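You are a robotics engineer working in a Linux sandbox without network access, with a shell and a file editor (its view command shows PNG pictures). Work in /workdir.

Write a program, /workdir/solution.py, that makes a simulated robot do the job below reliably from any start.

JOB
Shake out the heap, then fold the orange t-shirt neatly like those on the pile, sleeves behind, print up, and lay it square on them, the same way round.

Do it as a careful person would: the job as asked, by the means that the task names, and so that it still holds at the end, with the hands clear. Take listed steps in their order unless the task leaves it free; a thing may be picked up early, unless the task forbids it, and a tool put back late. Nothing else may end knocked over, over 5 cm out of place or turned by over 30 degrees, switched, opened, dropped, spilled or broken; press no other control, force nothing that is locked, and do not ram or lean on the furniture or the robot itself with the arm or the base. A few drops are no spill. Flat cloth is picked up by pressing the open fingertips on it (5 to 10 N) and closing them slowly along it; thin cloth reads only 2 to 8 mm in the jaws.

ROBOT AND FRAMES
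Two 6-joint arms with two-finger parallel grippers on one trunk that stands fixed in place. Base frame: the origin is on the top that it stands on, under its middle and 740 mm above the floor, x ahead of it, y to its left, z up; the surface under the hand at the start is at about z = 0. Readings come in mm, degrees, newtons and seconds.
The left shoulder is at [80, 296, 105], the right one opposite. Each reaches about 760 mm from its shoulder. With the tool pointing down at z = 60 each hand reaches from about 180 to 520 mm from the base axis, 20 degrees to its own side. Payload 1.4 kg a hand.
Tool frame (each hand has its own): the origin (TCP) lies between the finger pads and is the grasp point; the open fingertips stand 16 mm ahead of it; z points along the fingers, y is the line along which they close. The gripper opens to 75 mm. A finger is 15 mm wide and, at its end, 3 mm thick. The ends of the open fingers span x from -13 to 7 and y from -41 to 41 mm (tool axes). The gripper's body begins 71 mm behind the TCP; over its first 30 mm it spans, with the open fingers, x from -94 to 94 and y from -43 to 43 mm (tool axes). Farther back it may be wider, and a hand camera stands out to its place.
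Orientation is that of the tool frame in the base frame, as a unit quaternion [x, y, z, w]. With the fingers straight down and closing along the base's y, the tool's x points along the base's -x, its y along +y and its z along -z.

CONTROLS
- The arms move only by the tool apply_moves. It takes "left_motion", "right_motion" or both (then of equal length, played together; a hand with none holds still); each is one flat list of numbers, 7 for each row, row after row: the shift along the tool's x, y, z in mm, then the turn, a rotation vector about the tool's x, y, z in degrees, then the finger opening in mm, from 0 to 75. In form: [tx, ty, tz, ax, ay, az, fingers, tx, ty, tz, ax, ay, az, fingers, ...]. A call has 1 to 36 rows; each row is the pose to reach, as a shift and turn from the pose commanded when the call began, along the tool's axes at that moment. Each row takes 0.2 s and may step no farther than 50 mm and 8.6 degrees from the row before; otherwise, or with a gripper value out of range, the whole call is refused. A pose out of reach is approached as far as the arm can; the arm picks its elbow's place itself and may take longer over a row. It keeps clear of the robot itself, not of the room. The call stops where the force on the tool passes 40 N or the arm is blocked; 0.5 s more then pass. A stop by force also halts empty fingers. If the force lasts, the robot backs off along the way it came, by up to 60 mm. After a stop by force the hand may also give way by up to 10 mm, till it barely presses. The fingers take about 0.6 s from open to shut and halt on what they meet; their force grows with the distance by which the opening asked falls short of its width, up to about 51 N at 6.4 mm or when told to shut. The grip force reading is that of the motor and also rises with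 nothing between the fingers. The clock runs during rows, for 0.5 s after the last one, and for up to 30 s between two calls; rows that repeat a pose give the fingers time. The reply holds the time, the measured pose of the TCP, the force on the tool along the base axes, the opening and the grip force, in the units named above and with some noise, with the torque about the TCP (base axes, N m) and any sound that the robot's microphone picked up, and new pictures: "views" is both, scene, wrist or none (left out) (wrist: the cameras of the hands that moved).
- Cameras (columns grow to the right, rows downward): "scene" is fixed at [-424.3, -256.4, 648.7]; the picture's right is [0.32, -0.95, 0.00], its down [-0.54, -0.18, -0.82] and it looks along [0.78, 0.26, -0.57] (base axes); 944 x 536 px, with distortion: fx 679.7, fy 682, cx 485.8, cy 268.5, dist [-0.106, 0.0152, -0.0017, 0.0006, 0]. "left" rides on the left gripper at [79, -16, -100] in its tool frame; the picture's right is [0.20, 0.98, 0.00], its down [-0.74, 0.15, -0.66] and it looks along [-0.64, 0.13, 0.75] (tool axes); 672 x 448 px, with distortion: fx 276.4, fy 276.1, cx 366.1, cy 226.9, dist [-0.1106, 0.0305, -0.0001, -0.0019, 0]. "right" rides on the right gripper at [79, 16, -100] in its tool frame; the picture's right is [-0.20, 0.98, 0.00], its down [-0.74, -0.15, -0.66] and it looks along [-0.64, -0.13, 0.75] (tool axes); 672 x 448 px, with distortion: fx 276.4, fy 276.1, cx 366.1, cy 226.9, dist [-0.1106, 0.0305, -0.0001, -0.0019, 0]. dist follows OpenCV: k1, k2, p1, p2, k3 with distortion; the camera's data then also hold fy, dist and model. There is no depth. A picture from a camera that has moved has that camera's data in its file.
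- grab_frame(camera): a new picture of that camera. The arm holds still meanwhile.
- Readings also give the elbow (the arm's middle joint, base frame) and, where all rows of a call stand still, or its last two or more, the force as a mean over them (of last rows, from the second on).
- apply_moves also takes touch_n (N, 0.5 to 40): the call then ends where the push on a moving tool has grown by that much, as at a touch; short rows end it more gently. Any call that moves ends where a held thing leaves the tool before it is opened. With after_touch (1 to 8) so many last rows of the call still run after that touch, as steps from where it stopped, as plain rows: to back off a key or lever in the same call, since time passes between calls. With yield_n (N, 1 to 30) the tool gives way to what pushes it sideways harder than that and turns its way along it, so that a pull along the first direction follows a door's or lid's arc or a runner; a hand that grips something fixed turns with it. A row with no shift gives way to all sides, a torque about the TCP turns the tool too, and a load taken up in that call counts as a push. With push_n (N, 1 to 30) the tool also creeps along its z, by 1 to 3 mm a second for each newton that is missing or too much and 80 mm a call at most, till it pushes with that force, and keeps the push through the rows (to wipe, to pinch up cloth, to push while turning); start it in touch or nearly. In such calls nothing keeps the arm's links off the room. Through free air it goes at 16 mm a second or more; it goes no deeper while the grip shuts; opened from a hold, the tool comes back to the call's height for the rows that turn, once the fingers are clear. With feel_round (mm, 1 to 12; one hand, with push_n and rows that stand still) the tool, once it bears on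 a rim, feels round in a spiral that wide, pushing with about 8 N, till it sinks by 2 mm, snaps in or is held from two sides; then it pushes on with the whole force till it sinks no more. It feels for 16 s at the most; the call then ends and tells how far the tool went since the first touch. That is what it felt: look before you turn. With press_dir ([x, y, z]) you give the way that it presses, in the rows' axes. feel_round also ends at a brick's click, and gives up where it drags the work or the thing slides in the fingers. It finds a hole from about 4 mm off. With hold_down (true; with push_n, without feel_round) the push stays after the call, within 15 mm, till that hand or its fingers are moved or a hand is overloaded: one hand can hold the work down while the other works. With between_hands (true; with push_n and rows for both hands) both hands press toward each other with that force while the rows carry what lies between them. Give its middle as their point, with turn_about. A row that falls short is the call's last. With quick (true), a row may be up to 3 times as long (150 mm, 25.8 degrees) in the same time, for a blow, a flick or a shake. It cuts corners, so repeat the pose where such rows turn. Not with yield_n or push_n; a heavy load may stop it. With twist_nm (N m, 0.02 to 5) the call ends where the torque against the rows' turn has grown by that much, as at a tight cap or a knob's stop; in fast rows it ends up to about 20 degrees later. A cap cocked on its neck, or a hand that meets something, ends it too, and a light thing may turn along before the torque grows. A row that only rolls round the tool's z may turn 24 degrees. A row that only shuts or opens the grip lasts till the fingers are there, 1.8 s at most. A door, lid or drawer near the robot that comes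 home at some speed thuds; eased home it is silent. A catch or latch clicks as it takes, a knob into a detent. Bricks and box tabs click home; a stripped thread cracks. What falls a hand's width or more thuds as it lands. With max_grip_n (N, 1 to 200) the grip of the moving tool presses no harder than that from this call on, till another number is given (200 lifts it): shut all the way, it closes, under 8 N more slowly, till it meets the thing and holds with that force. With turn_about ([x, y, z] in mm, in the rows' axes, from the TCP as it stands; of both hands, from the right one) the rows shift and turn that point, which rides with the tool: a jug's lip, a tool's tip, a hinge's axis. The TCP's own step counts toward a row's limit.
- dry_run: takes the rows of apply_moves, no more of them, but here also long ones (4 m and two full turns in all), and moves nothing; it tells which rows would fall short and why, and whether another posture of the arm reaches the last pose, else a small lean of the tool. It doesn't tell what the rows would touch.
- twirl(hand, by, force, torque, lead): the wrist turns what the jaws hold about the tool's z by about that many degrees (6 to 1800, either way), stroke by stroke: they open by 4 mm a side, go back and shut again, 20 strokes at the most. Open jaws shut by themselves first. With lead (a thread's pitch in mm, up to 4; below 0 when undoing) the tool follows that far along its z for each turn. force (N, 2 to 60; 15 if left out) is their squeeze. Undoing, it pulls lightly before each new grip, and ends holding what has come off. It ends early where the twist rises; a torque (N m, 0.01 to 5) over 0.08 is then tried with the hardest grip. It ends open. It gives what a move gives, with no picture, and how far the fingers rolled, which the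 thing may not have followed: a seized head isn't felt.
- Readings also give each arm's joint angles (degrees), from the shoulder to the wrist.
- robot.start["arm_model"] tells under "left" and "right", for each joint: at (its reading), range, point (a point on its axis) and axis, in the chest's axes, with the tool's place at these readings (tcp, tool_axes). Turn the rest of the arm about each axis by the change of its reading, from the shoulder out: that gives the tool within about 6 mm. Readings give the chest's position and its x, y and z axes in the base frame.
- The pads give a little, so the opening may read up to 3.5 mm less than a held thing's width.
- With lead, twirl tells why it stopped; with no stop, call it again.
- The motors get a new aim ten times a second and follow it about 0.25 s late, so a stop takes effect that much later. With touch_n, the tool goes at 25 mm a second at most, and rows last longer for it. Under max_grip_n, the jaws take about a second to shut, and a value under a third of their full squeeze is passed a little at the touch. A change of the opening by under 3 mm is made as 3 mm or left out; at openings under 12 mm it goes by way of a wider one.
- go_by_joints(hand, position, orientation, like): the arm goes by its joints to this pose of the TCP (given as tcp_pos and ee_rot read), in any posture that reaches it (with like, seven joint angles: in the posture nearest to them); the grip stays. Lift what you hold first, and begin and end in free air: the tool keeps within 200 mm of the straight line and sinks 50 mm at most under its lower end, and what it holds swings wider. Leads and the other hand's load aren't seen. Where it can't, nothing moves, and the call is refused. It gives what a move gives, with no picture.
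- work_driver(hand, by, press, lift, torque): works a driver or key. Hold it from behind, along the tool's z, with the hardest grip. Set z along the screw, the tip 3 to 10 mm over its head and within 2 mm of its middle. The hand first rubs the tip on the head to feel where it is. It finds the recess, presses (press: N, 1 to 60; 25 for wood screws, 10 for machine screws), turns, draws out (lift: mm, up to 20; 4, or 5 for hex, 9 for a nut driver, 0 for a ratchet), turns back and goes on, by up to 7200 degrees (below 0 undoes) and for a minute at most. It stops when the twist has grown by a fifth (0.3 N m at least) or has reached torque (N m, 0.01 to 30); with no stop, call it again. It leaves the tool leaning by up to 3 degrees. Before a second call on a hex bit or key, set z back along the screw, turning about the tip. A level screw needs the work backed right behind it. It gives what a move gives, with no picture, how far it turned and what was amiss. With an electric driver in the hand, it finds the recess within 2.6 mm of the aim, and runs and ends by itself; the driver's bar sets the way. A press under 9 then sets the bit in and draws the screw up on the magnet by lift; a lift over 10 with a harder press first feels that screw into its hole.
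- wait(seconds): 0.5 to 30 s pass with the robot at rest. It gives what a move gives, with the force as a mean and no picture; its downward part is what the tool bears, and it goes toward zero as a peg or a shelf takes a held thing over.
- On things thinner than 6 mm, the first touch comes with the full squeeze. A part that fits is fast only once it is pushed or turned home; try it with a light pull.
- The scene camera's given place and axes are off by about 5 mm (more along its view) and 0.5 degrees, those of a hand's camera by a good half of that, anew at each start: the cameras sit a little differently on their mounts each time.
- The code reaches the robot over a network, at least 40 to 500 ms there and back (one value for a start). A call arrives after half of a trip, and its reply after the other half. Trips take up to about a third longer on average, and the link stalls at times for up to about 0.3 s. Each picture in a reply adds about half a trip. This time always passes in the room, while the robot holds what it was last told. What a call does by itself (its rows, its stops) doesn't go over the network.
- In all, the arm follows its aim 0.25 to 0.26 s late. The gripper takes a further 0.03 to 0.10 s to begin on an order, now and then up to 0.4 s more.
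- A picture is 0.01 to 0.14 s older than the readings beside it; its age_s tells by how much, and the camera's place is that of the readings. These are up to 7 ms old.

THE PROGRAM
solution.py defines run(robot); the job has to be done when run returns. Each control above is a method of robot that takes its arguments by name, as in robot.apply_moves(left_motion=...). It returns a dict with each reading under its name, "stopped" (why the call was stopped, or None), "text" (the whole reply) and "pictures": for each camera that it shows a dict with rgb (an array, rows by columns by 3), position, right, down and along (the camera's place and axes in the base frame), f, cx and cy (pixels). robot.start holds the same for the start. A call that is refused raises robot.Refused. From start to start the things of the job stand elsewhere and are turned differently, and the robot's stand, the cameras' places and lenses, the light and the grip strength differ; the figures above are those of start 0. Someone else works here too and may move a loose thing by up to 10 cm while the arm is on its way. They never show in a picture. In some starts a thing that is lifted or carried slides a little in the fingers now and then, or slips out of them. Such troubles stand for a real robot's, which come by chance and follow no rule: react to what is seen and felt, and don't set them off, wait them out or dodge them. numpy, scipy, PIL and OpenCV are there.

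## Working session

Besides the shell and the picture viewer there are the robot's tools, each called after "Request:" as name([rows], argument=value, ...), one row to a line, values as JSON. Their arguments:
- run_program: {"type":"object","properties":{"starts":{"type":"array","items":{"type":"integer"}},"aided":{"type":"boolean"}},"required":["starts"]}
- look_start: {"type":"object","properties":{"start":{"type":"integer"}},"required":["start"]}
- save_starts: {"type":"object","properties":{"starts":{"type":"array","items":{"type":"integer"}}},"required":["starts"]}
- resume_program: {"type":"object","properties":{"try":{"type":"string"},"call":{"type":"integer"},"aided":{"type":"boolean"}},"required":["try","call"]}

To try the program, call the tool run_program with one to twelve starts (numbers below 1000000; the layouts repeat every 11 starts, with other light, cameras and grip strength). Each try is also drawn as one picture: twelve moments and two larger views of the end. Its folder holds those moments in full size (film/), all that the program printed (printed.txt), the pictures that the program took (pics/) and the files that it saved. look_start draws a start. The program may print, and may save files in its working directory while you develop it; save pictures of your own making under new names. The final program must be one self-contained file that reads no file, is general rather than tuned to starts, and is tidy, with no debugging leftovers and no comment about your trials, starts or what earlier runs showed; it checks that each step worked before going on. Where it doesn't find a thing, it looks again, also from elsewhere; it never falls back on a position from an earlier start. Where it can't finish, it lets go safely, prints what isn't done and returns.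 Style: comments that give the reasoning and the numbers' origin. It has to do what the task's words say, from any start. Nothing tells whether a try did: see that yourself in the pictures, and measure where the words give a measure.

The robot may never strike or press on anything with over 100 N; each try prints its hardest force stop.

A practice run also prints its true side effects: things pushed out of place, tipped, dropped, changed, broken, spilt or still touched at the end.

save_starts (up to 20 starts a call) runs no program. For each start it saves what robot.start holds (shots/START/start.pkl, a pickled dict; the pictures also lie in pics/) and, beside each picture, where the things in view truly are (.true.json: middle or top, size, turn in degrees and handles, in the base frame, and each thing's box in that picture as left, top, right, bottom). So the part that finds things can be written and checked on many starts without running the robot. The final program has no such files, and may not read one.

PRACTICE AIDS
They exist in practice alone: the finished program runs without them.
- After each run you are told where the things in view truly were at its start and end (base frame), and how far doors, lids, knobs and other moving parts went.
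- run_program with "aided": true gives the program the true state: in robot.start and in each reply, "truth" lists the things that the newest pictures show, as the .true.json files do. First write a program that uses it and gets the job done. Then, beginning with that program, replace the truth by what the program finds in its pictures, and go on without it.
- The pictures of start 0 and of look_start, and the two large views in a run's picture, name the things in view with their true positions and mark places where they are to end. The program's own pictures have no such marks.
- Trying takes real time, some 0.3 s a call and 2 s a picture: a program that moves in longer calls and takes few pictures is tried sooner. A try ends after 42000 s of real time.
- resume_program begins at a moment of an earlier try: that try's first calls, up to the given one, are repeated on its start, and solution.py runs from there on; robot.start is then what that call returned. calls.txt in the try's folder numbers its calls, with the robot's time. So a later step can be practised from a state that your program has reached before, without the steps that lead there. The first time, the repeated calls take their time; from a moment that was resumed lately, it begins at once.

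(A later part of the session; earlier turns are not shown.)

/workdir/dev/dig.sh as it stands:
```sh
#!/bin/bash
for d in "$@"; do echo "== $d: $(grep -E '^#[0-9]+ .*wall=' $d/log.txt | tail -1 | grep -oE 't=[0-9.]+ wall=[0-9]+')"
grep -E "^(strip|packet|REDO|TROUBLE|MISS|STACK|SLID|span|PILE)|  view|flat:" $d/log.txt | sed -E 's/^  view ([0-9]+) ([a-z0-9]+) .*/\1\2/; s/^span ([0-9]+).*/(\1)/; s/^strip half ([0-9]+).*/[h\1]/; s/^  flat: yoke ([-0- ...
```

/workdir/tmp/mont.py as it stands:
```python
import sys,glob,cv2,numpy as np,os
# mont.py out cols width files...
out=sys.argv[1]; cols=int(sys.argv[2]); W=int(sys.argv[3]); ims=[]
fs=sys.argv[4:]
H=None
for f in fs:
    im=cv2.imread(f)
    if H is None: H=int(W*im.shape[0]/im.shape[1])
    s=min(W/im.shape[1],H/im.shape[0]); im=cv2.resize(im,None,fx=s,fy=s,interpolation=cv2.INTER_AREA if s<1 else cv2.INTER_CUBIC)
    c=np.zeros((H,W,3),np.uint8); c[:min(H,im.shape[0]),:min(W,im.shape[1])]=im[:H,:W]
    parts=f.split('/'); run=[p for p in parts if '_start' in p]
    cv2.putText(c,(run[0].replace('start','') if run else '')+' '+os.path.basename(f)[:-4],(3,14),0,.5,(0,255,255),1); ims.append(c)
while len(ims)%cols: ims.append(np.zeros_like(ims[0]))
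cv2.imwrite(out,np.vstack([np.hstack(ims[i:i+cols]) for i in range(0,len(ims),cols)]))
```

```bash
cd /workdir/runs; grep -n -E "view 2[0-9]|view 3[0-2]" 036_start89/log.txt | head -20; awk '/view 23 pile/,/view 27 take/' 036_start89/log.txt | cut -c1-230
```

```text
263:  view 20 packet call 234 area 30728 unseen 0
279:  view 21 packet call 245 area 30476 unseen 0
286:  view 22 pile call 251 area 28712 unseen 0
299:  view 23 pile call 262 area 28200 unseen 0
304:  view 24 packet call 266 area 30904 unseen 0
323:  view 25 packet call 280 area 30992 unseen 0
342:  view 26 packet call 294 area 30924 unseen 0
364:  view 27 take call 313 area 32252 unseen 0
377:  view 28 pile call 325 area 28232 unseen 0
390:  view 29 pile call 336 area 28224 unseen 14
395:  view 30 take call 340 area 22828 unseen 0
405:  view 31 take call 348 area 22760 unseen 0
415:  view 32 take call 356 area 22540 unseen 0
  view 23 pile call 262 area 28200 unseen 0
SLID [272.6 208.2  -6.3] goal [278. 200.   0.]
#263 apply 14 rows t=609.8 wall=7955  | l [260. 129. 315.] F[-0. -0.  0.] o75.0 g0 | r [ 261. -129.  314.] F[ 1. -1.  1.] o73.0 g0
#264 wait 0 rows t=610.8 wall=7957 
packet [ 229.5 -111.7] -39 [192.9 169. ] 0.95 
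  view 24 packet call 266 area 30904 unseen 0
  print 3816.0 [-18.2  12.3] extent [-96.4 -88.7] [102.6  84.9] like [192.5 177.4]
  plan [391, 273, 77, 19, 254, 0, 91, 47, 3, 1, 5]
  plan [122, 96, 13, 99, 346, 48, 82, 45, 0, 0, 4]
#267 apply 15 rows t=616.4 wall=7971  | l [324. -27. 121.] F[-0.  1. -1.] o62.0 g0 | r [ 174. -227.  120.] F[ 1.  0. -1.] o61.0 g0
#268 apply 2 rows t=617.4 wall=7973  | l [301. -60.  97.] F[-2.  1. -1.] o62.0 g0 | r [ 202. -195.   88.] F[-0. -1.  1.] o61.0 g0
#269 apply 4 rows t=618.8 wall=7979  | l [300. -63.  38.] F[-0.  2.  5.] o61.9 g0 | r [ 203. -195.   24.] F[-3. -6.  8.] o61.0 g0
level {'left': np.float64(6.636589518083252), 'right': np.float64(1.5526913314405881)}
#270 apply 4 rows t=620.3 wall=7996 stopped in row 4 (right hand): the force on the tool passed its limit at 48 N (the readings are from after the stop); the commanded pose is now the measured one | l [284. -80.  39.] F[-0.  1.  0
#271 go_by 0 rows t=621.1 wall=8008 
#272 go_by 0 rows t=621.8 wall=8020 
#273 apply 4 rows t=623.3 wall=8046 stopped in row 4 (right hand): the force on the tool passed its limit at 50 N (the readings are from after the stop); the commanded pose is now the measured one | l [285. -81.  39.] F[-1. -1.  0
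#274 go_by 0 rows t=624.1 wall=8065 
#275 go_by 0 rows t=624.9 wall=8086 
#276 apply 9 rows t=627.4 wall=8139  | l [288. -34. 125.] F[-0. -0.  0.] o45.0 g0 | r [ 172. -228.  113.] F[ 0. -0.  0.] o45.0 g0
MISSED
#277 apply 15 rows t=631.1 wall=8147  | l [260. 127. 314.] F[ 0. -0. -1.] o75.0 g0 | r [ 261. -129.  314.] F[-0. -1. -0.] o75.0 g0
#278 wait 0 rows t=632.1 wall=8149 
packet [ 230.6 -112.1] -40 [192.8 168.9] 0.95 
  view 25 packet call 280 area 30992 unseen 0
  print 3912.0 [-17.1  12.2] extent [-96.9 -87.2] [103.3  85.2] like [192.5 177.4]
  plan [407, 287, 76, 18, 167, 0, 91, 47, 3, 1, 5]
  plan [135, 107, 15, 103, 362, 36, 82, 44, 0, 0, 4]
#281 apply 15 rows t=637.9 wall=8165  | l [327. -29. 123.] F[0. 1. 1.] o63.0 g0 | r [ 175. -226.  120.] F[ 0. -0.  2.] o63.0 g0
#282 apply 2 rows t=638.9 wall=8167  | l [300. -64.  98.] F[ 2. -1.  1.] o63.0 g0 | r [ 202. -193.   87.] F[ 1. -0.  1.] o63.0 g0
#283 apply 4 rows t=640.3 wall=8171  | l [301. -65.  38.] F[-0.  2.  4.] o62.9 g0 | r [ 202. -194.   24.] F[-4. -3.  8.] o62.9 g0
level {'left': np.float64(7.138057713352307), 'right': np.float64(1.7885667192897259)}
#284 apply 4 rows t=641.9 wall=8203 stopped in row 4 (right hand): the force on the tool passed its limit at 44 N (the readings are from after the stop); the commanded pose is now the measured one | l [285. -83.  40.] F[-1.  1. -0
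#285 go_by 0 rows t=642.7 wall=8218 
#286 go_by 0 rows t=643.4 wall=8233 
#287 apply 4 rows t=645.0 wall=8260 stopped in row 4 (right hand): the force on the tool passed its limit at 46 N (the readings are from after the stop); the commanded pose is now the measured one | l [285. -84.  39.] F[ 1. -0. -0
#288 go_by 0 rows t=645.8 wall=8272 
#289 go_by 0 rows t=646.5 wall=8284 
#290 apply 9 rows t=649.0 wall=8313  | l [288. -39. 126.] F[-0. -0. -1.] o45.0 g0 | r [ 170. -229.  115.] F[1. 1. 0.] o45.4 g0
MISSED
#291 apply 15 rows t=652.6 wall=8319  | l [261. 128. 315.] F[-1. -1. -2.] o75.0 g0 | r [ 262. -129.  314.] F[-2.  1. -2.] o73.4 g0
#292 wait 0 rows t=653.7 wall=8321 
packet [ 231.2 -113.1] -40 [191.8 169.4] 0.95 
  view 26 packet call 294 area 30924 unseen 0
  print 4132.0 [-17.1  12. ] extent [-96.1 -88.1] [102.   84.6] like [192.5 177.4]
  plan [410, 288, 77, 17, 174, 0, 82, 46, 3, 1, 4]
  plan [135, 107, 15, 101, 396, 55, 81, 43, 0, 0, 4]
#295 apply 15 rows t=659.2 wall=8332  | l [327. -29. 122.] F[ 0. -0.  0.] o63.0 g0 | r [ 174. -225.  119.] F[ 0. -0.  0.] o61.4 g0
#296 apply 2 rows t=660.2 wall=8334  | l [301. -64.  97.] F[-2.  1. -0.] o63.0 g0 | r [ 203. -195.   88.] F[-0. -0. -0.] o61.4 g0
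#297 apply 4 rows t=661.6 wall=8336  | l [302. -66.  38.] F[0. 1. 6.] o62.8 g0 | r [ 202. -195.   23.] F[-3. -4.  7.] o61.3 g0
level {'left': np.float64(7.242258448226188), 'right': np.float64(0.8923495483571564)}
#298 apply 4 rows t=663.2 wall=8354 stopped in row 4 (right hand): the force on the tool passed its limit at 43 N (the readings are from after the stop); the commanded pose is now the measured one | l [286. -84.  40.] F[-1.  0. -0
#299 go_by 0 rows t=664.0 wall=8364 
#300 go_by 0 rows t=664.7 wall=8372 
#301 apply 4 rows t=666.4 wall=8393 stopped in row 4 (right hand): the force on the tool passed its limit at 47 N (the readings are from after the stop); the commanded pose is now the measured one | l [284. -85.  39.] F[ 0.  0. -0
#302 go_by 0 rows t=667.1 wall=8406 
#303 go_by 0 rows t=667.9 wall=8417 
#304 apply 9 rows t=670.5 wall=8444  | l [287. -37. 126.] F[ 0. -0. -1.] o45.1 g0 | r [ 171. -230.  115.] F[ 1.  1. -1.] o45.4 g0
MISSED
REDO <run_path>.Trouble: the fingers keep missing the cloth
#305 apply 1 rows t=671.8 wall=8446  | l [287. -38. 128.] F[ 0. -1. -0.] o30.1 g0 | r [ 172. -230.  116.] F[-0.  0.  0.] o30.4 g0
#306 apply 15 rows t=675.5 wall=8452  | l [261. 128. 315.] F[1. 0. 2.] o75.0 g0 | r [ 259. -128.  314.] F[-0.  0. -0.] o75.0 g0
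#307 wait 0 rows t=676.5 wall=8454 
#310 apply 1 rows t=677.7 wall=8458  | l [261. 128. 315.] F[-0. -1. -0.] o75.0 g0 | r [ 259. -128.  314.] F[ 1.  0. -2.] o75.0 g0
#311 wait 0 rows t=678.8 wall=8459 
  view 27 take call 313 area 32252 unseen 0
```

```bash
cd /workdir/runs; for d in 036_start7{2,3,6,7,9} 036_start8{0,2} 035_start6?; do echo "== $d"; awk '/^SLID/{n++; if(n==1)f=1} f&&/^level/{print prev; print; getline; print; getline; print; exit} {prev=$0}' $d/log.txt | sed -E 's/np.float64//g; s/wall=[0-9]+//' | cut -c1-250; done; grep -n "passed its limit" 036_*/log.txt 035_*/log.txt | sed -E 's/\(the readings.*measured one//' | cut -c1-260
```

```text
== 036_start72
#206 apply 4 rows t=463.1   | l [198. 189.  32.] F[1. 0. 0.] o62.0 g0 | r [286.  66.  37.] F[ 0. -2.  5.] o61.9 g0
level {'left': (-0.5116576049742889), 'right': (5.025707197958976)}
#207 apply 4 rows t=464.5   | l [216. 169.  30.] F[-2.  3.  4.] o62.0 g0 | r [269.  87.  38.] F[ 0. -1.  2.] o62.0 g0
#208 apply 8 rows t=467.2   | l [214. 174.  21.] F[ 2. -2.  3.] o8.2 g60 | r [276.  82.  26.] F[-2.  1.  1.] o4.7 g60
== 036_start73
#280 apply 5 rows t=667.1   | l [201. 213.  34.] F[-2.  3.  8.] o63.4 g0 | r [317.  68.  35.] F[-0. -3.  6.] o61.2 g0
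level {'left': (-0.5072106934893306), 'right': (5.50020169606503)}
#281 apply 4 rows t=668.5   | l [209. 204.  31.] F[-8. 14. 21.] o61.2 g2 | r [297.  88.  35.] F[ 0. -1.  1.] o61.2 g0
#282 apply 8 rows t=670.7   | l [213. 199.  25.] F[ 2. -1.  1.] o6.1 g34 | r [304.  85.  26.] F[-1.  1.  2.] o6.1 g39
== 036_start76
#370 apply 4 rows t=941.2   | l [197. 188.  33.] F[-4.  6. 10.] o62.7 g0 | r [293.  68.  33.] F[ 0. -2.  5.] o62.7 g0
level {'left': (1.1984575627223606), 'right': (4.600336178843566)}
#371 apply 4 rows t=943.0   | l [216. 166.  34.] F[-2.  4.  8.] o62.6 g0 | r [274.  89.  33.] F[ 2. -1.  2.] o62.7 g0
#372 apply 8 rows t=946.0   | l [214. 171.  25.] F[ 1. -3.  3.] o8.3 g43 | r [280.  85.  23.] F[-2.  2.  2.] o7.4 g35
== 036_start77
#361 apply 4 rows t=835.1   | l [197. 194.  39.] F[-3.  4.  6.] o63.5 g0 | r [298.  64.  36.] F[ 0. -2.  7.] o62.8 g0
level {'left': (-0.38626607052161077), 'right': (9.60594944615464)}
#362 apply 4 rows t=836.6   | l [213. 174.  39.] F[-4.  5.  9.] o63.6 g0 | r [279.  85.  37.] F[ 0. -4.  3.] o62.9 g0
#363 apply 8 rows t=838.8   | l [210. 181.  29.] F[ 1. -1.  2.] o6.0 g23 | r [284.  81.  26.] F[-3.  1.  1.] o8.2 g32
== 036_start79
#190 apply 5 rows t=432.6   | l [172. 186.  32.] F[-1.  5.  7.] o62.6 g0 | r [281.  60.  45.] F[-0. -2.  5.] o61.2 g0
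level {'left': (-0.923425800248765), 'right': (4.526527644602506)}
#191 apply 4 rows t=434.1   | l [174. 181.  29.] F[-3. 19. 24.] o63.3 g3 | r [266.  79.  46.] F[ 0. -2.  2.] o61.2 g0
#192 apply 8 rows t=435.3  stopped in row 3 (left hand): the force on the tool passed its limit at 40 N (the readings are from after the stop); the commanded pose is now the measured one | l [180. 176.  28.] F[-1.  0.  1.] o41.3 g0 | r [265.  78.  43
== 036_start80
#202 apply 4 rows t=542.6   | l [209. 191.  35.] F[-1.  3.  8.] o63.2 g0 | r [299.  52.  34.] F[ 0. -2.  4.] o62.6 g0
level {'left': (1.102839082659898), 'right': (6.231650831514024)}
#203 apply 4 rows t=544.3   | l [226. 170.  36.] F[-2.  5.  5.] o63.5 g0 | r [282.  74.  34.] F[-2. -2. -0.] o62.9 g0
#204 apply 8 rows t=546.9   | l [222. 176.  22.] F[ 1. -2.  3.] o5.2 g51 | r [289.  69.  23.] F[-1.  2.  2.] o7.5 g27
== 036_start82
#294 apply 4 rows t=673.0   | l [188. 190.  33.] F[-3.  6.  9.] o63.2 g0 | r [287.  69.  39.] F[-2. -3.  2.] o63.2 g0
level {'left': (1.7934773710866736), 'right': (5.181350670302397)}
#295 apply 4 rows t=674.4   | l [208. 170.  33.] F[ 0. -0.  1.] o63.2 g0 | r [269.  88.  40.] F[ 2. -1.  3.] o63.2 g0
#296 apply 8 rows t=676.7   | l [204. 177.  22.] F[ 1. -3.  2.] o7.0 g35 | r [271.  87.  29.] F[-2.  2.  2.] o8.2 g36
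== 035_start60
#169 apply 5 rows t=411.7   | l [225. 198.  24.] F[-2.  3.  8.] o62.9 g0 | r [290.  42.  39.] F[-1. -2.  4.] o62.9 g0
level {'left': (3.6754413676863003), 'right': (4.858937772392785)}
#170 apply 4 rows t=413.2   | l [228. 196.  23.] F[-10.  11.  22.] o63.2 g2 | r [278.  63.  40.] F[-1. -1. -1.] o62.9 g0
#171 apply 8 rows t=415.5   | l [235. 183.  15.] F[ 0. -0.  3.] o6.8 g36 | r [283.  58.  29.] F[-1.  0.  1.] o6.8 g29
== 035_start61
== 035_start62
== 035_start63
#252 apply 5 rows t=697.1   | l [121. 133.  24.] F[ 2.  2. 11.] o40.0 g0
level {'left': (8.240705036006137)}
#253 apply 8 rows t=699.7   | l [120. 130.  24.] F[-1. -1.  6.] o4.0 g16
#254 apply 20 rows t=704.8   | l [250.  13. 500.] F[-0.  1. -4.] o3.4 g12
== 035_start64
#172 apply 4 rows t=406.8   | l [186. 179.  32.] F[-4.  6. 13.] o63.0 g0 | r [282.  66.  42.] F[ 1. -0.  4.] o63.0 g0
level {'left': (2.3762556784641404), 'right': (4.696489773207318)}
#173 apply 4 rows t=408.3   | l [205. 161.  31.] F[-1.  3.  3.] o63.0 g0 | r [268.  85.  44.] F[ 1. -1.  2.] o63.0 g0
#174 apply 8 rows t=411.2   | l [202. 168.  20.] F[ 1. -3.  3.] o8.2 g56 | r [271.  80.  32.] F[-2.  0.  2.] o6.3 g24
== 035_start65
== 035_start66
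#165 apply 4 rows t=438.9   | l [200. 196.  38.] F[-3.  4.  8.] o62.9 g0 | r [304.  51.  36.] F[ 1. -3.  6.] o61.2 g0
level {'left': (0.9073690164182437), 'right': (8.292350834181264)}
#166 apply 4 rows t=440.7   | l [218. 173.  40.] F[-3.  6.  8.] o62.9 g0 | r [286.  69.  37.] F[ 0. -0.  0.] o61.4 g0
#167 apply 8 rows t=443.3   | l [213. 182.  29.] F[ 1. -1.  3.] o6.7 g28 | r [292.  65.  25.] F[-2.  1.  2.] o8.2 g35
== 035_start67
#81 apply 5 rows t=183.0   | l [287. 630.  19.] F[ 2. -0.  7.] o39.8 g0
level {'left': (4.109493991072)}
#82 apply 8 rows t=185.2   | l [287. 628.  20.] F[ 1. -1.  2.] o3.6 g14
#83 apply 27 rows t=191.3   | l [246.  16. 503.] F[-1.  2. -4.] o3.6 g14
== 035_start68
#150 apply 4 rows t=340.2   | l [200. 185.  35.] F[-4.  5.  7.] o63.0 g0 | r [286.  59.  46.] F[-1. -3.  4.] o62.6 g0
level {'left': (1.0508029824743943), 'right': (2.650175946710455)}
#151 apply 4 rows t=341.6   | l [217. 164.  36.] F[-2.  7.  6.] o63.0 g0 | r [270.  78.  48.] F[ 1. -1.  2.] o62.7 g0
#152 apply 8 rows t=343.9   | l [215. 170.  25.] F[ 1. -4.  1.] o8.2 g33 | r [270.  76.  38.] F[-2.  2.  2.] o8.2 g36
== 035_start69
#347 apply 4 rows t=904.0   | l [196. 189.  35.] F[-2.  4.  8.] o63.5 g0 | r [287.  38.  35.] F[ 0. -1.  4.] o61.8 g0
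level {'left': (0.8329950455269426), 'right': (3.3102539337432155)}
#348 apply 4 rows t=905.8  stopped in row 4 (left hand): the force on the tool passed its limit at 44 N (the readings are from after the stop); the commanded pose is now the measured one | l [203. 180.  33.] F[-2.  1.  1.] o60.8 g0 | r [276.  56.  35
#349 go_by 0 rows t=906.8  
036_start79/log.txt:229:#192 apply 8 rows t=435.3 wall=5431 stopped in row 3 (left hand): the force on the tool passed its limit at 40 N  | l [180. 176.  28.] F[-1.  0.  1.] o41.3 g0 | r [265.  78.  43.] F[ 1. -1.  1.] o40.6 g0
036_start89/log.txt:312:#270 apply 4 rows t=620.3 wall=7996 stopped in row 4 (right hand): the force on the tool passed its limit at 48 N  | l [284. -80.  39.] F[-0.  1.  0.] o62.0 g0 | r [ 204. -196.   22.] F[-2. -1.  3.] o61.0 g0
036_start89/log.txt:315:#273 apply 4 rows t=623.3 wall=8046 stopped in row 4 (right hand): the force on the tool passed its limit at 50 N  | l [285. -81.  39.] F[-1. -1.  0.] o62.0 g0 | r [ 204. -195.   22.] F[-1. -1.  4.] o61.0 g0
036_start89/log.txt:331:#284 apply 4 rows t=641.9 wall=8203 stopped in row 4 (right hand): the force on the tool passed its limit at 44 N  | l [285. -83.  40.] F[-1.  1. -0.] o63.0 g0 | r [ 202. -194.   23.] F[-2. -1.  3.] o62.9 g0
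036_start89/log.txt:334:#287 apply 4 rows t=645.0 wall=8260 stopped in row 4 (right hand): the force on the tool passed its limit at 46 N  | l [285. -84.  39.] F[ 1. -0. -0.] o63.0 g0 | r [ 199. -195.   22.] F[-2. -2.  4.] o62.9 g0
036_start89/log.txt:350:#298 apply 4 rows t=663.2 wall=8354 stopped in row 4 (right hand): the force on the tool passed its limit at 43 N  | l [286. -84.  40.] F[-1.  0. -0.] o63.0 g0 | r [ 203. -195.   22.] F[-1. -1.  4.] o61.4 g0
036_start89/log.txt:353:#301 apply 4 rows t=666.4 wall=8393 stopped in row 4 (right hand): the force on the tool passed its limit at 47 N  | l [284. -85.  39.] F[ 0.  0. -0.] o63.0 g0 | r [ 201. -196.   22.] F[-2. -2.  4.] o61.4 g0
035_start69/log.txt:512:#348 apply 4 rows t=905.8 wall=10250 stopped in row 4 (left hand): the force on the tool passed its limit at 44 N  | l [203. 180.  33.] F[-2.  1.  1.] o60.8 g0 | r [276.  56.  35.] F[ 0. -1.  1.] o61.8 g0
035_start69/log.txt:515:#351 apply 4 rows t=909.5 wall=10334 stopped in row 4 (left hand): the force on the tool passed its limit at 40 N  | l [206. 175.  34.] F[-0. -0.  2.] o60.8 g0 | r [274.  58.  35.] F[ 0. -0.  0.] o61.8 g0
035_start69/log.txt:516:REDO <run_path>.Trouble: a move was cut short: stopped in row 4 (left hand): the force on the tool passed its limit at 40 N 
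```

```bash
cd /workdir; R=runs/036_start; python3 tmp/mont.py tmp/m.jpg 4 480 ${R}72/v07*.jpg ${R}72/v08*.jpg ${R}75/v08*.jpg ${R}75/v09*.jpg ${R}82/v06*.jpg ${R}82/v07*.jpg ${R}81/v11*.jpg ${R}81/v12*.jpg ${R}72/v10*.jpg ${R}72/v11*.jpg ${R}80/v09*.jpg ${R}80/v10*.jpg; grep -h "^strip" runs/036_*/log.txt | cut -c1-150 | head -50
```

```text
strip half 89 length 379 misfit 1.4 head -87 out 13 print 0 [207. 250. 247. 194. 180. 160.] [ 393.8 -157.8]
strip half 86 length 385 misfit 1.9 head -89 out 2 print 0 [231. 270. 280. 219. 221. 220.] [ 398.6 -179.8]
strip half 88 length 383 misfit 1.5 head -90 out 1 print 0 [159. 157. 156. 156. 159. 161.] [ 392.9 -175.4]
strip half 84 length 387 misfit 1.9 head -90 out 3 print 0 [209. 246. 274. 222. 222. 221.] [ 388.1 -192.9]
strip half 90 length 382 misfit 2.3 head -89 out 1 print 0 [179. 175. 169. 170. 171. 167.] [ 389.6 -188.3]
strip half 70 length 377 misfit 1.8 head -90 out 3 print 0 [243. 277. 276. 243. 264. 272.] [ 399.9 -182.3]
strip half 88 length 383 misfit 2.9 head -90 out 2 print 0 [216. 266. 282. 230. 234. 234.] [ 396.9 -196.5]
strip half 88 length 380 misfit 2.9 head -90 out 1 print 0 [170. 168. 168. 166. 166. 164.] [ 394.9 -193.5]
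strip half 81 length 387 misfit 2.3 head -89 out 2 print 0 [223. 262. 278. 223. 230. 235.] [ 407.1 -193. ]
strip half 82 length 385 misfit 2.7 head -89 out 2 print 0 [158. 155. 154. 155. 157. 151.] [ 405.  -188.3]
strip half 89 length 386 misfit 2.7 head -92 out 3 print 0 [241. 266. 269. 226. 231. 233.] [ 383.4 -194.2]
strip half 85 length 382 misfit 2.8 head -91 out 3 print 0 [169. 170. 164. 165. 161. 154.] [ 385.3 -189.2]
strip half 83 length 386 misfit 1.9 head -90 out 1 print 0 [226. 282. 284. 220. 220. 214.] [ 392.2 -194.1]
strip half 88 length 384 misfit 2.1 head -89 out 1 print 0 [170. 165. 163. 162. 153. 152.] [ 388.2 -184.5]
strip half 76 length 388 misfit 3.3 head 88 out 3 print 0 [240. 269. 274. 216. 225. 219.] [402.  197.2]
strip half 74 length 388 misfit 3.2 head 87 out 3 print 0 [158. 160. 156. 152. 152. 150.] [404.8 195.3]
strip half 74 length 382 misfit 1.7 head 89 out 2 print 0 [231. 264. 281. 221. 223. 210.] [397.4 192.5]
strip half 76 length 379 misfit 1.7 head 89 out 1 print 0 [161. 161. 158. 159. 159. 159.] [398.1 191.3]
strip half 92 length 386 misfit 2.3 head -89 out 3 print 0 [243. 288. 285. 234. 225. 231.] [ 405.2 -194.3]
strip half 95 length 381 misfit 1.9 head -88 out 1 print 0 [170. 171. 168. 169. 170. 166.] [ 405.6 -187.9]
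strip half 68 length 382 misfit 1.6 head -90 out 1 print 0 [238. 274. 267. 224. 230. 229.] [ 394.4 -197.4]
strip half 71 length 382 misfit 1.7 head -89 out 1 print 0 [160. 158. 155. 156. 155. 148.] [ 394.4 -192.8]
strip half 104 length 364 misfit 4.3 head -91 out 4 print 0 [188. 231. 258. 248. 265. 216.] [ 394.9 -191. ]
strip half 87 length 367 misfit 3.0 head -90 out 3 print 0 [190. 228. 261. 227. 192. 179.] [ 402.5 -187.9]
strip half 79 length 384 misfit 2.0 head -87 out 2 print 0 [232. 275. 274. 220. 225. 227.] [ 415.1 -180.1]
strip half 79 length 380 misfit 1.7 head -85 out 2 print 0 [165. 159. 154. 154. 153. 145.] [ 415.1 -173.1]
strip half 86 length 370 misfit 2.2 head -85 out 2 print 0 [165. 164. 158. 158. 153. 148.] [ 412.6 -164.3]
strip half 71 length 390 misfit 2.5 head 89 out 0 print 0 [229. 258. 277. 213. 218. 210.] [400.9 194.3]
strip half 69 length 385 misfit 2.5 head 89 out 2 print 0 [160. 159. 157. 157. 154. 152.] [398.7 189. ]
```

View /workdir/tmp/m.jpg

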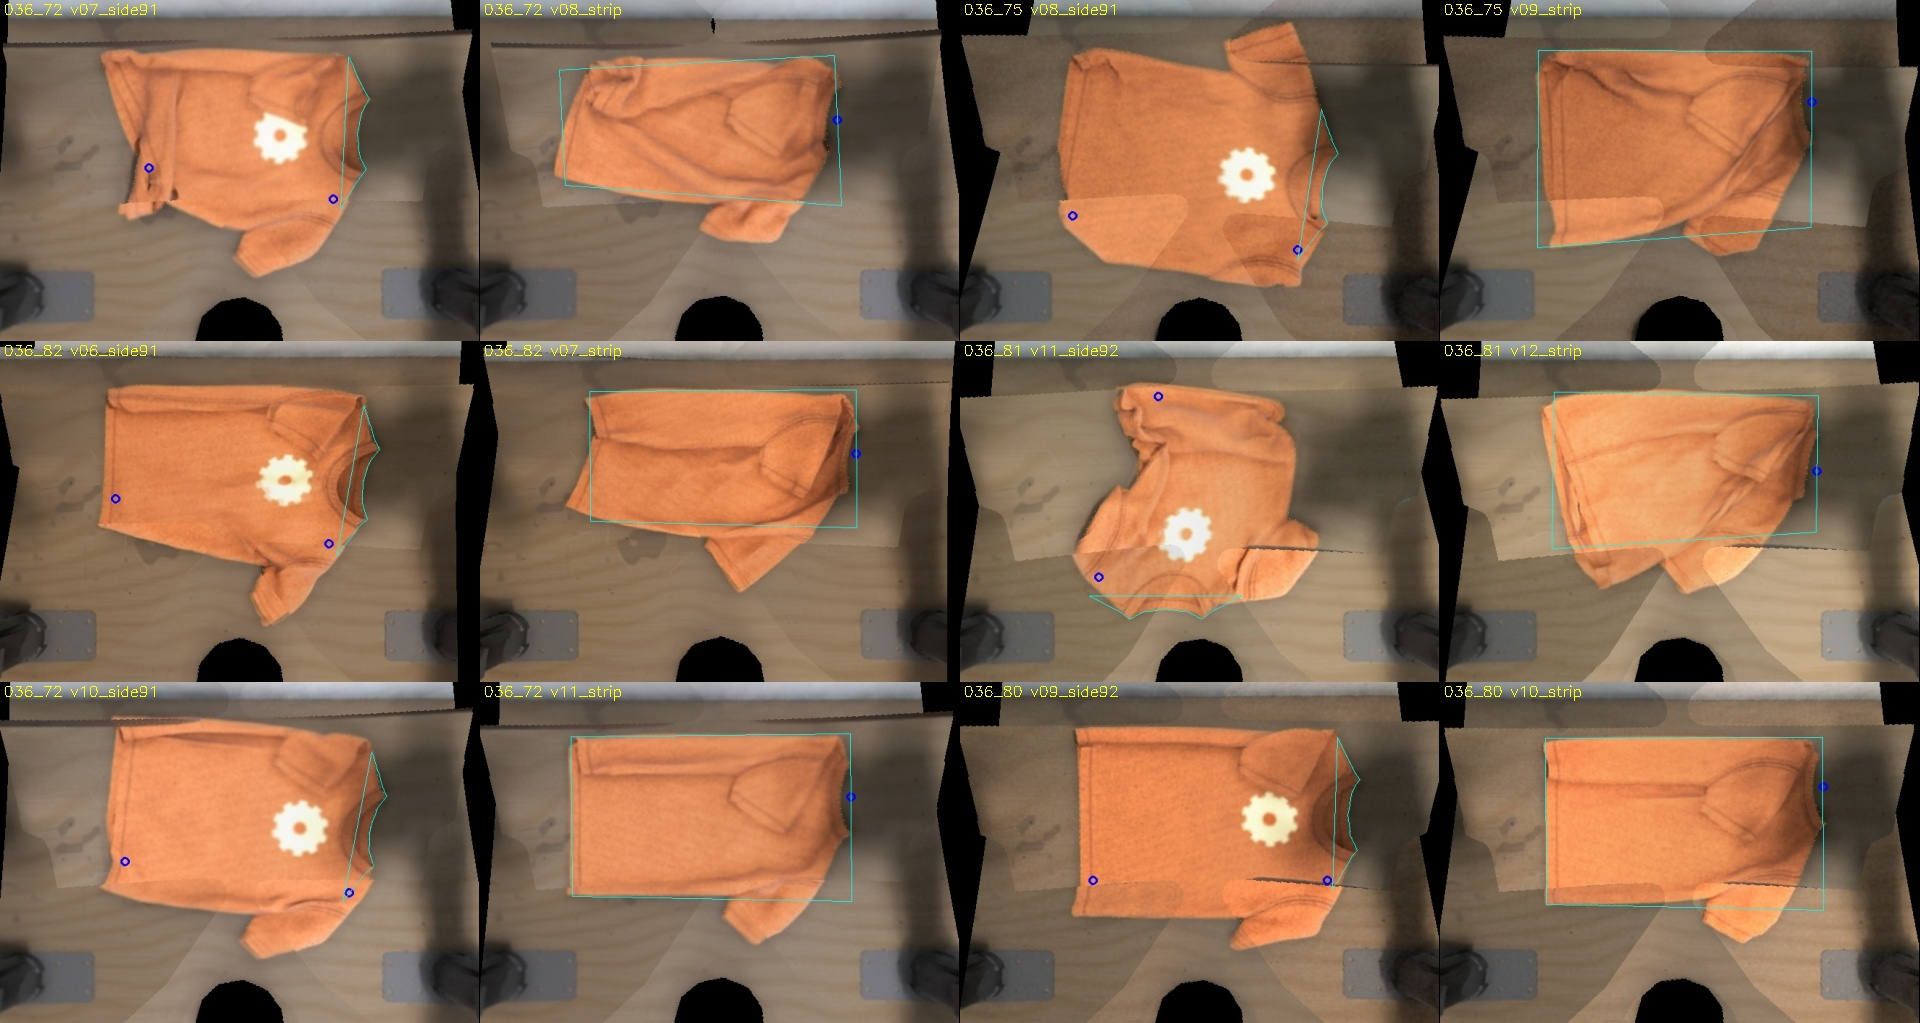

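```bash
cd /workdir; R=runs/036_start; python3 tmp/mont.py tmp/m.jpg 6 330 ${R}74/v12*.jpg ${R}74/v13*.jpg ${R}74/v16*.jpg ${R}74/v17*.jpg ${R}74/v18*.jpg ${R}74/v19*.jpg ${R}74/v20*.jpg ${R}75/v10*.jpg ${R}75/v11*.jpg ${R}75/v12*.jpg ${R}75/v13*.jpg ${R}75/v14*.jpg ${R}76/v11*.jpg ${R}76/v12*.jpg ${R}79/v06*.jpg ${R}79/v07*.jpg ${R}81/v09*.jpg ${R}81/v10*.jpg ${R}82/v11*.jpg ${R}82/v12*.jpg ${R}73/v12*.jpg ${R}73/v13*.jpg ${R}73/v14*.jpg ${R}73/v15*.jpg
```

```text
(no output)
```

View /workdir/tmp/m.jpg

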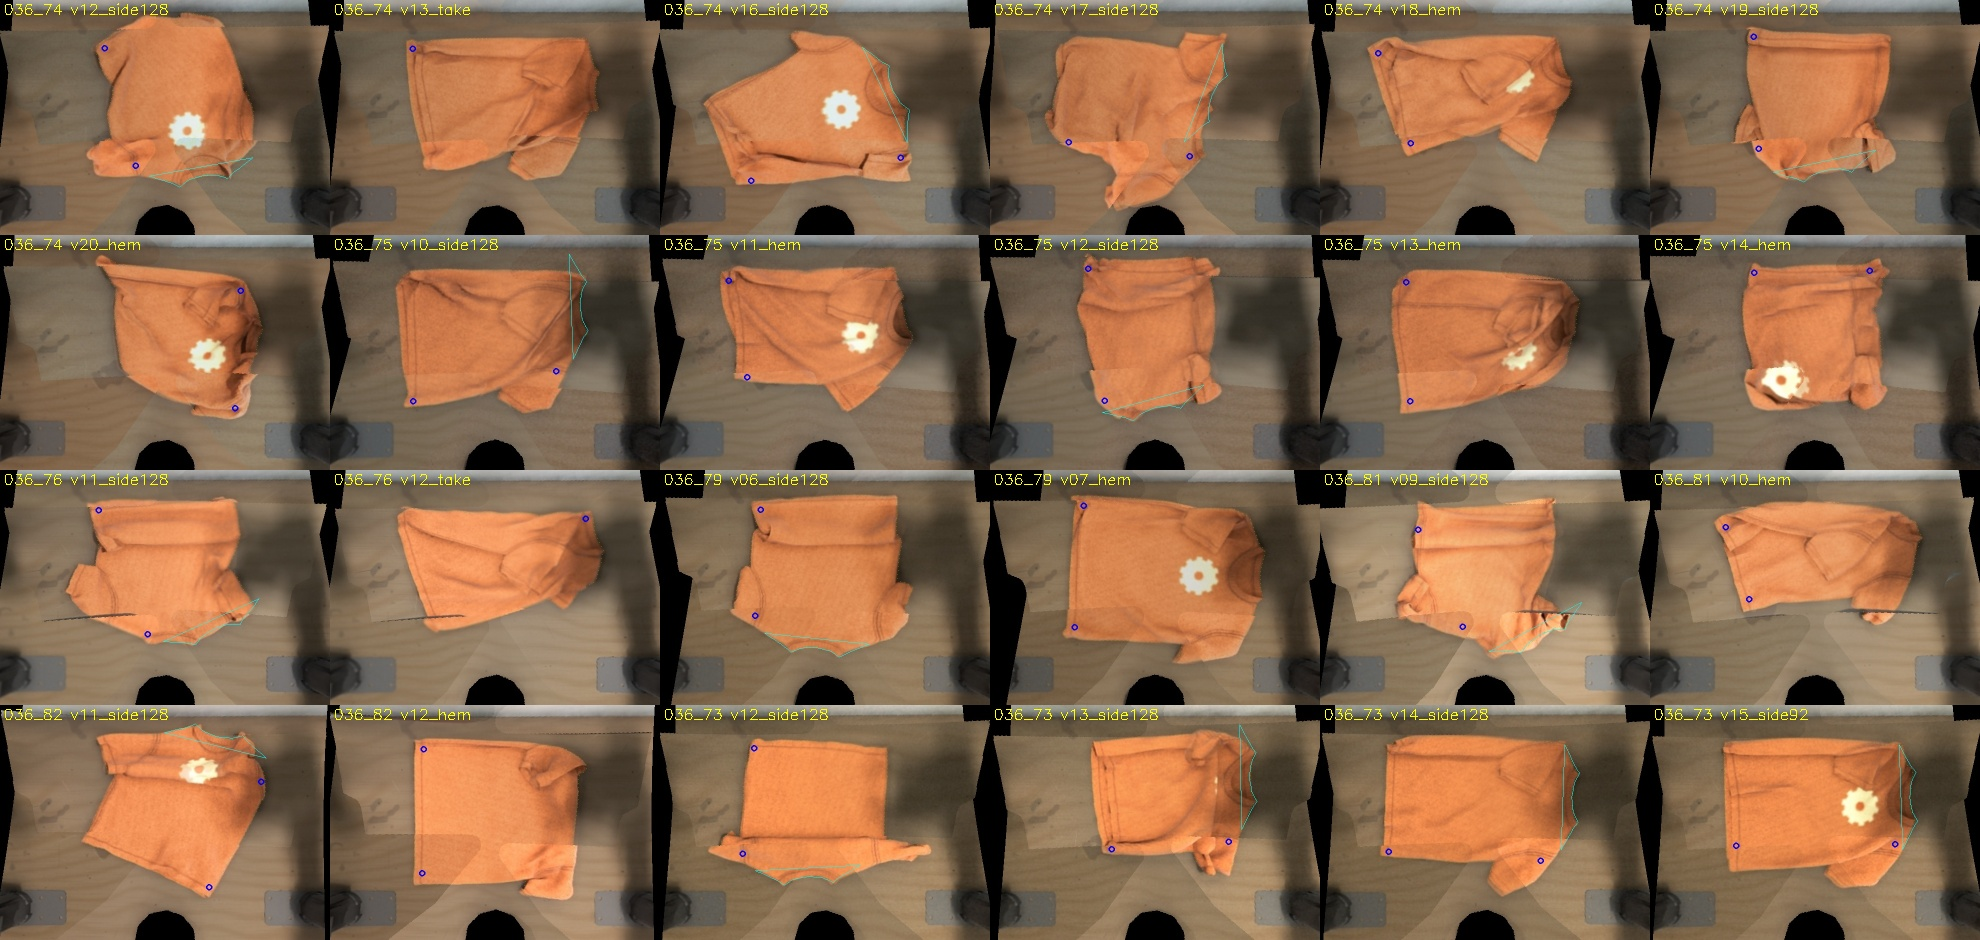

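```bash
cd /workdir; R=runs/036_start; python3 tmp/mont.py tmp/m.jpg 4 480 ${R}75/v22*.jpg ${R}75/h22*.jpg ${R}75/v23*.jpg ${R}75/v24*.jpg ${R}77/v16*.jpg ${R}77/h16*.jpg ${R}77/v17*.jpg ${R}77/v29*.jpg ${R}73/v25*.jpg ${R}73/v26*.jpg ${R}79/v23*.jpg ${R}82/v32*.jpg; grep -h -A2 "^packet" ${R}75/log.txt ${R}77/log.txt | grep -v view | cut -c1-150 | head -20
```

```text
packet [312.2 151.3] 84 [185.9 183.2] 0.93 
  print 3696.0 [ -4.4 -19.9] extent [-92.4 -92.4] [103.6  92.5] like [197.1 177.8]
--
packet [226.2 105.7] 36 [184.9 182.6] 0.93 
  print 2436.0 [ -9.3 -11.9] extent [-93.  -91.4] [97.6 93.6] like [197.1 177.8]
--
packet [301.6 149. ] 82 [169.8 172.4] 0.93 
  print 4332.0 [ 3.  -3.3] extent [-85.3 -87.2] [90.8 87.8] like [194.5 177.1]
--
packet [296.8 151.3] 84 [172.  171.3] 0.94 
  print 4152.0 [ 1.4 -7.8] extent [-85.9 -85.8] [93.4 86. ] like [194.5 177.1]
--
packet [226.6 114. ] 41 [186.2 172.6] 0.95 
  print 3752.0 [-16.  -7.] extent [-93.7 -86.2] [99.4 87.5] like [194.5 177.1]
--
packet [225.3 113.8] 40 [187.6 175.1] 0.95 
  print 3860.0 [-16.   -6.7] extent [-94.7 -87.2] [98.6 89.4] like [190.5 176.2]
--
packet [ 281.8 -207. ] 1 [179.9 176.9] 0.92 
  print 3588.0 [-15.4  -8.9] extent [-89.8 -89.8] [96.1 88.1] like [190.5 176.2]
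```

View /workdir/tmp/m.jpg

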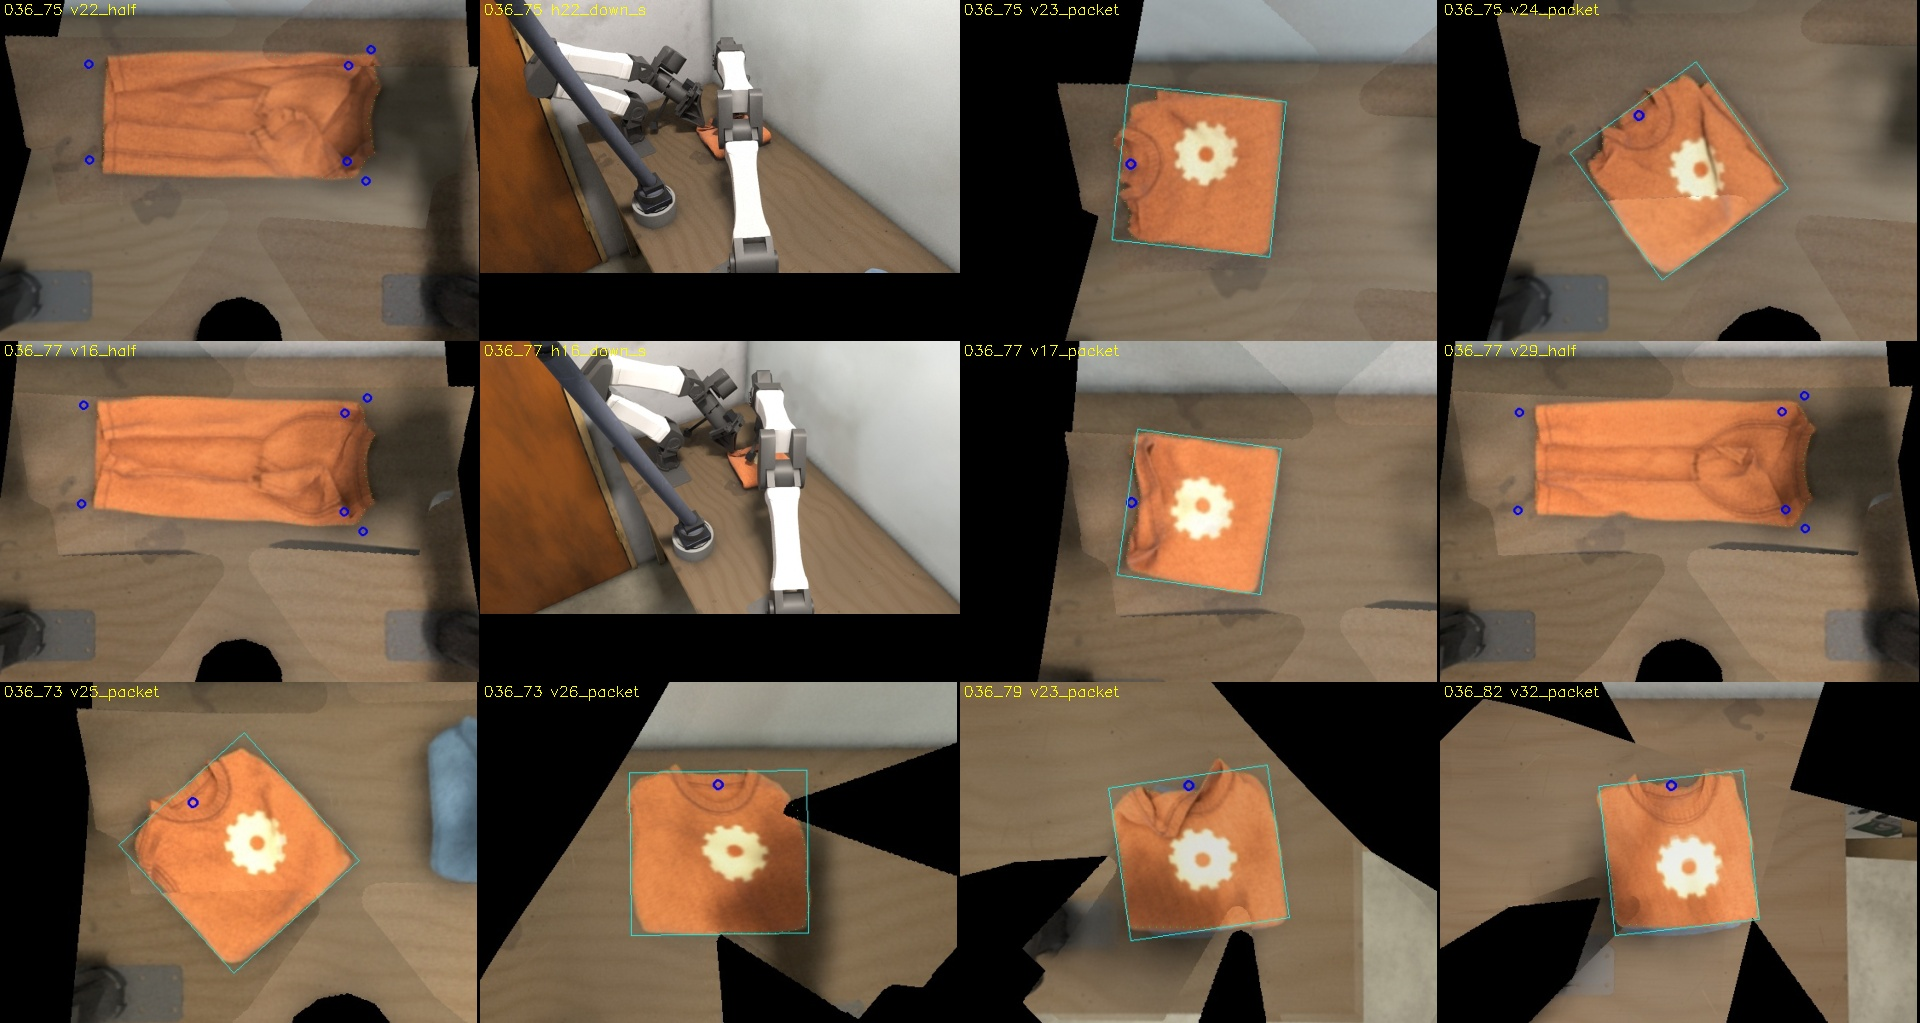

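```bash
cd /workdir; cat > tmp/t100.py <<'E'
import sys,glob,re,cv2,numpy as np
tiles=[]
for d in sys.argv[2:]:
    fs=sorted(glob.glob('runs/%s/v*.jpg'%d))
    for i,f in enumerate(fs):
        if f.endswith('_half.jpg') and i+1<len(fs) and fs[i+1].endswith('packet.jpg'):
            a=cv2.imread(f)[30:290,330:570]; 
            ims=[cv2.resize(a,(240,260))]
            for g in fs[i+1:i+3]:
                b=cv2.imread(g)
                ims.append(b[70:330,150:410] if g.endswith('packet.jpg') else np.zeros((260,260,3),np.uint8))
            while len(ims)<3: ims.append(np.zeros((260,260,3),np.uint8))
            t=np.hstack(ims); cv2.putText(t,d[:3]+d[9:]+' '+f.split('/')[-1][:3],(2,14),0,.5,(0,255,255),1); tiles.append(t)
while len(tiles)%3: tiles.append(np.zeros_like(tiles[0]))
cv2.imwrite(sys.argv[1],cv2.resize(np.vstack([np.hstack(tiles[i:i+3]) for i in range(0,len(tiles),3)]),None,fx=.87,fy=.87,interpolation=cv2.INTER_AREA))
E
python3 tmp/t100.py tmp/m.jpg $(cd runs; ls -d 036_*)
```

```text
(no output)
```

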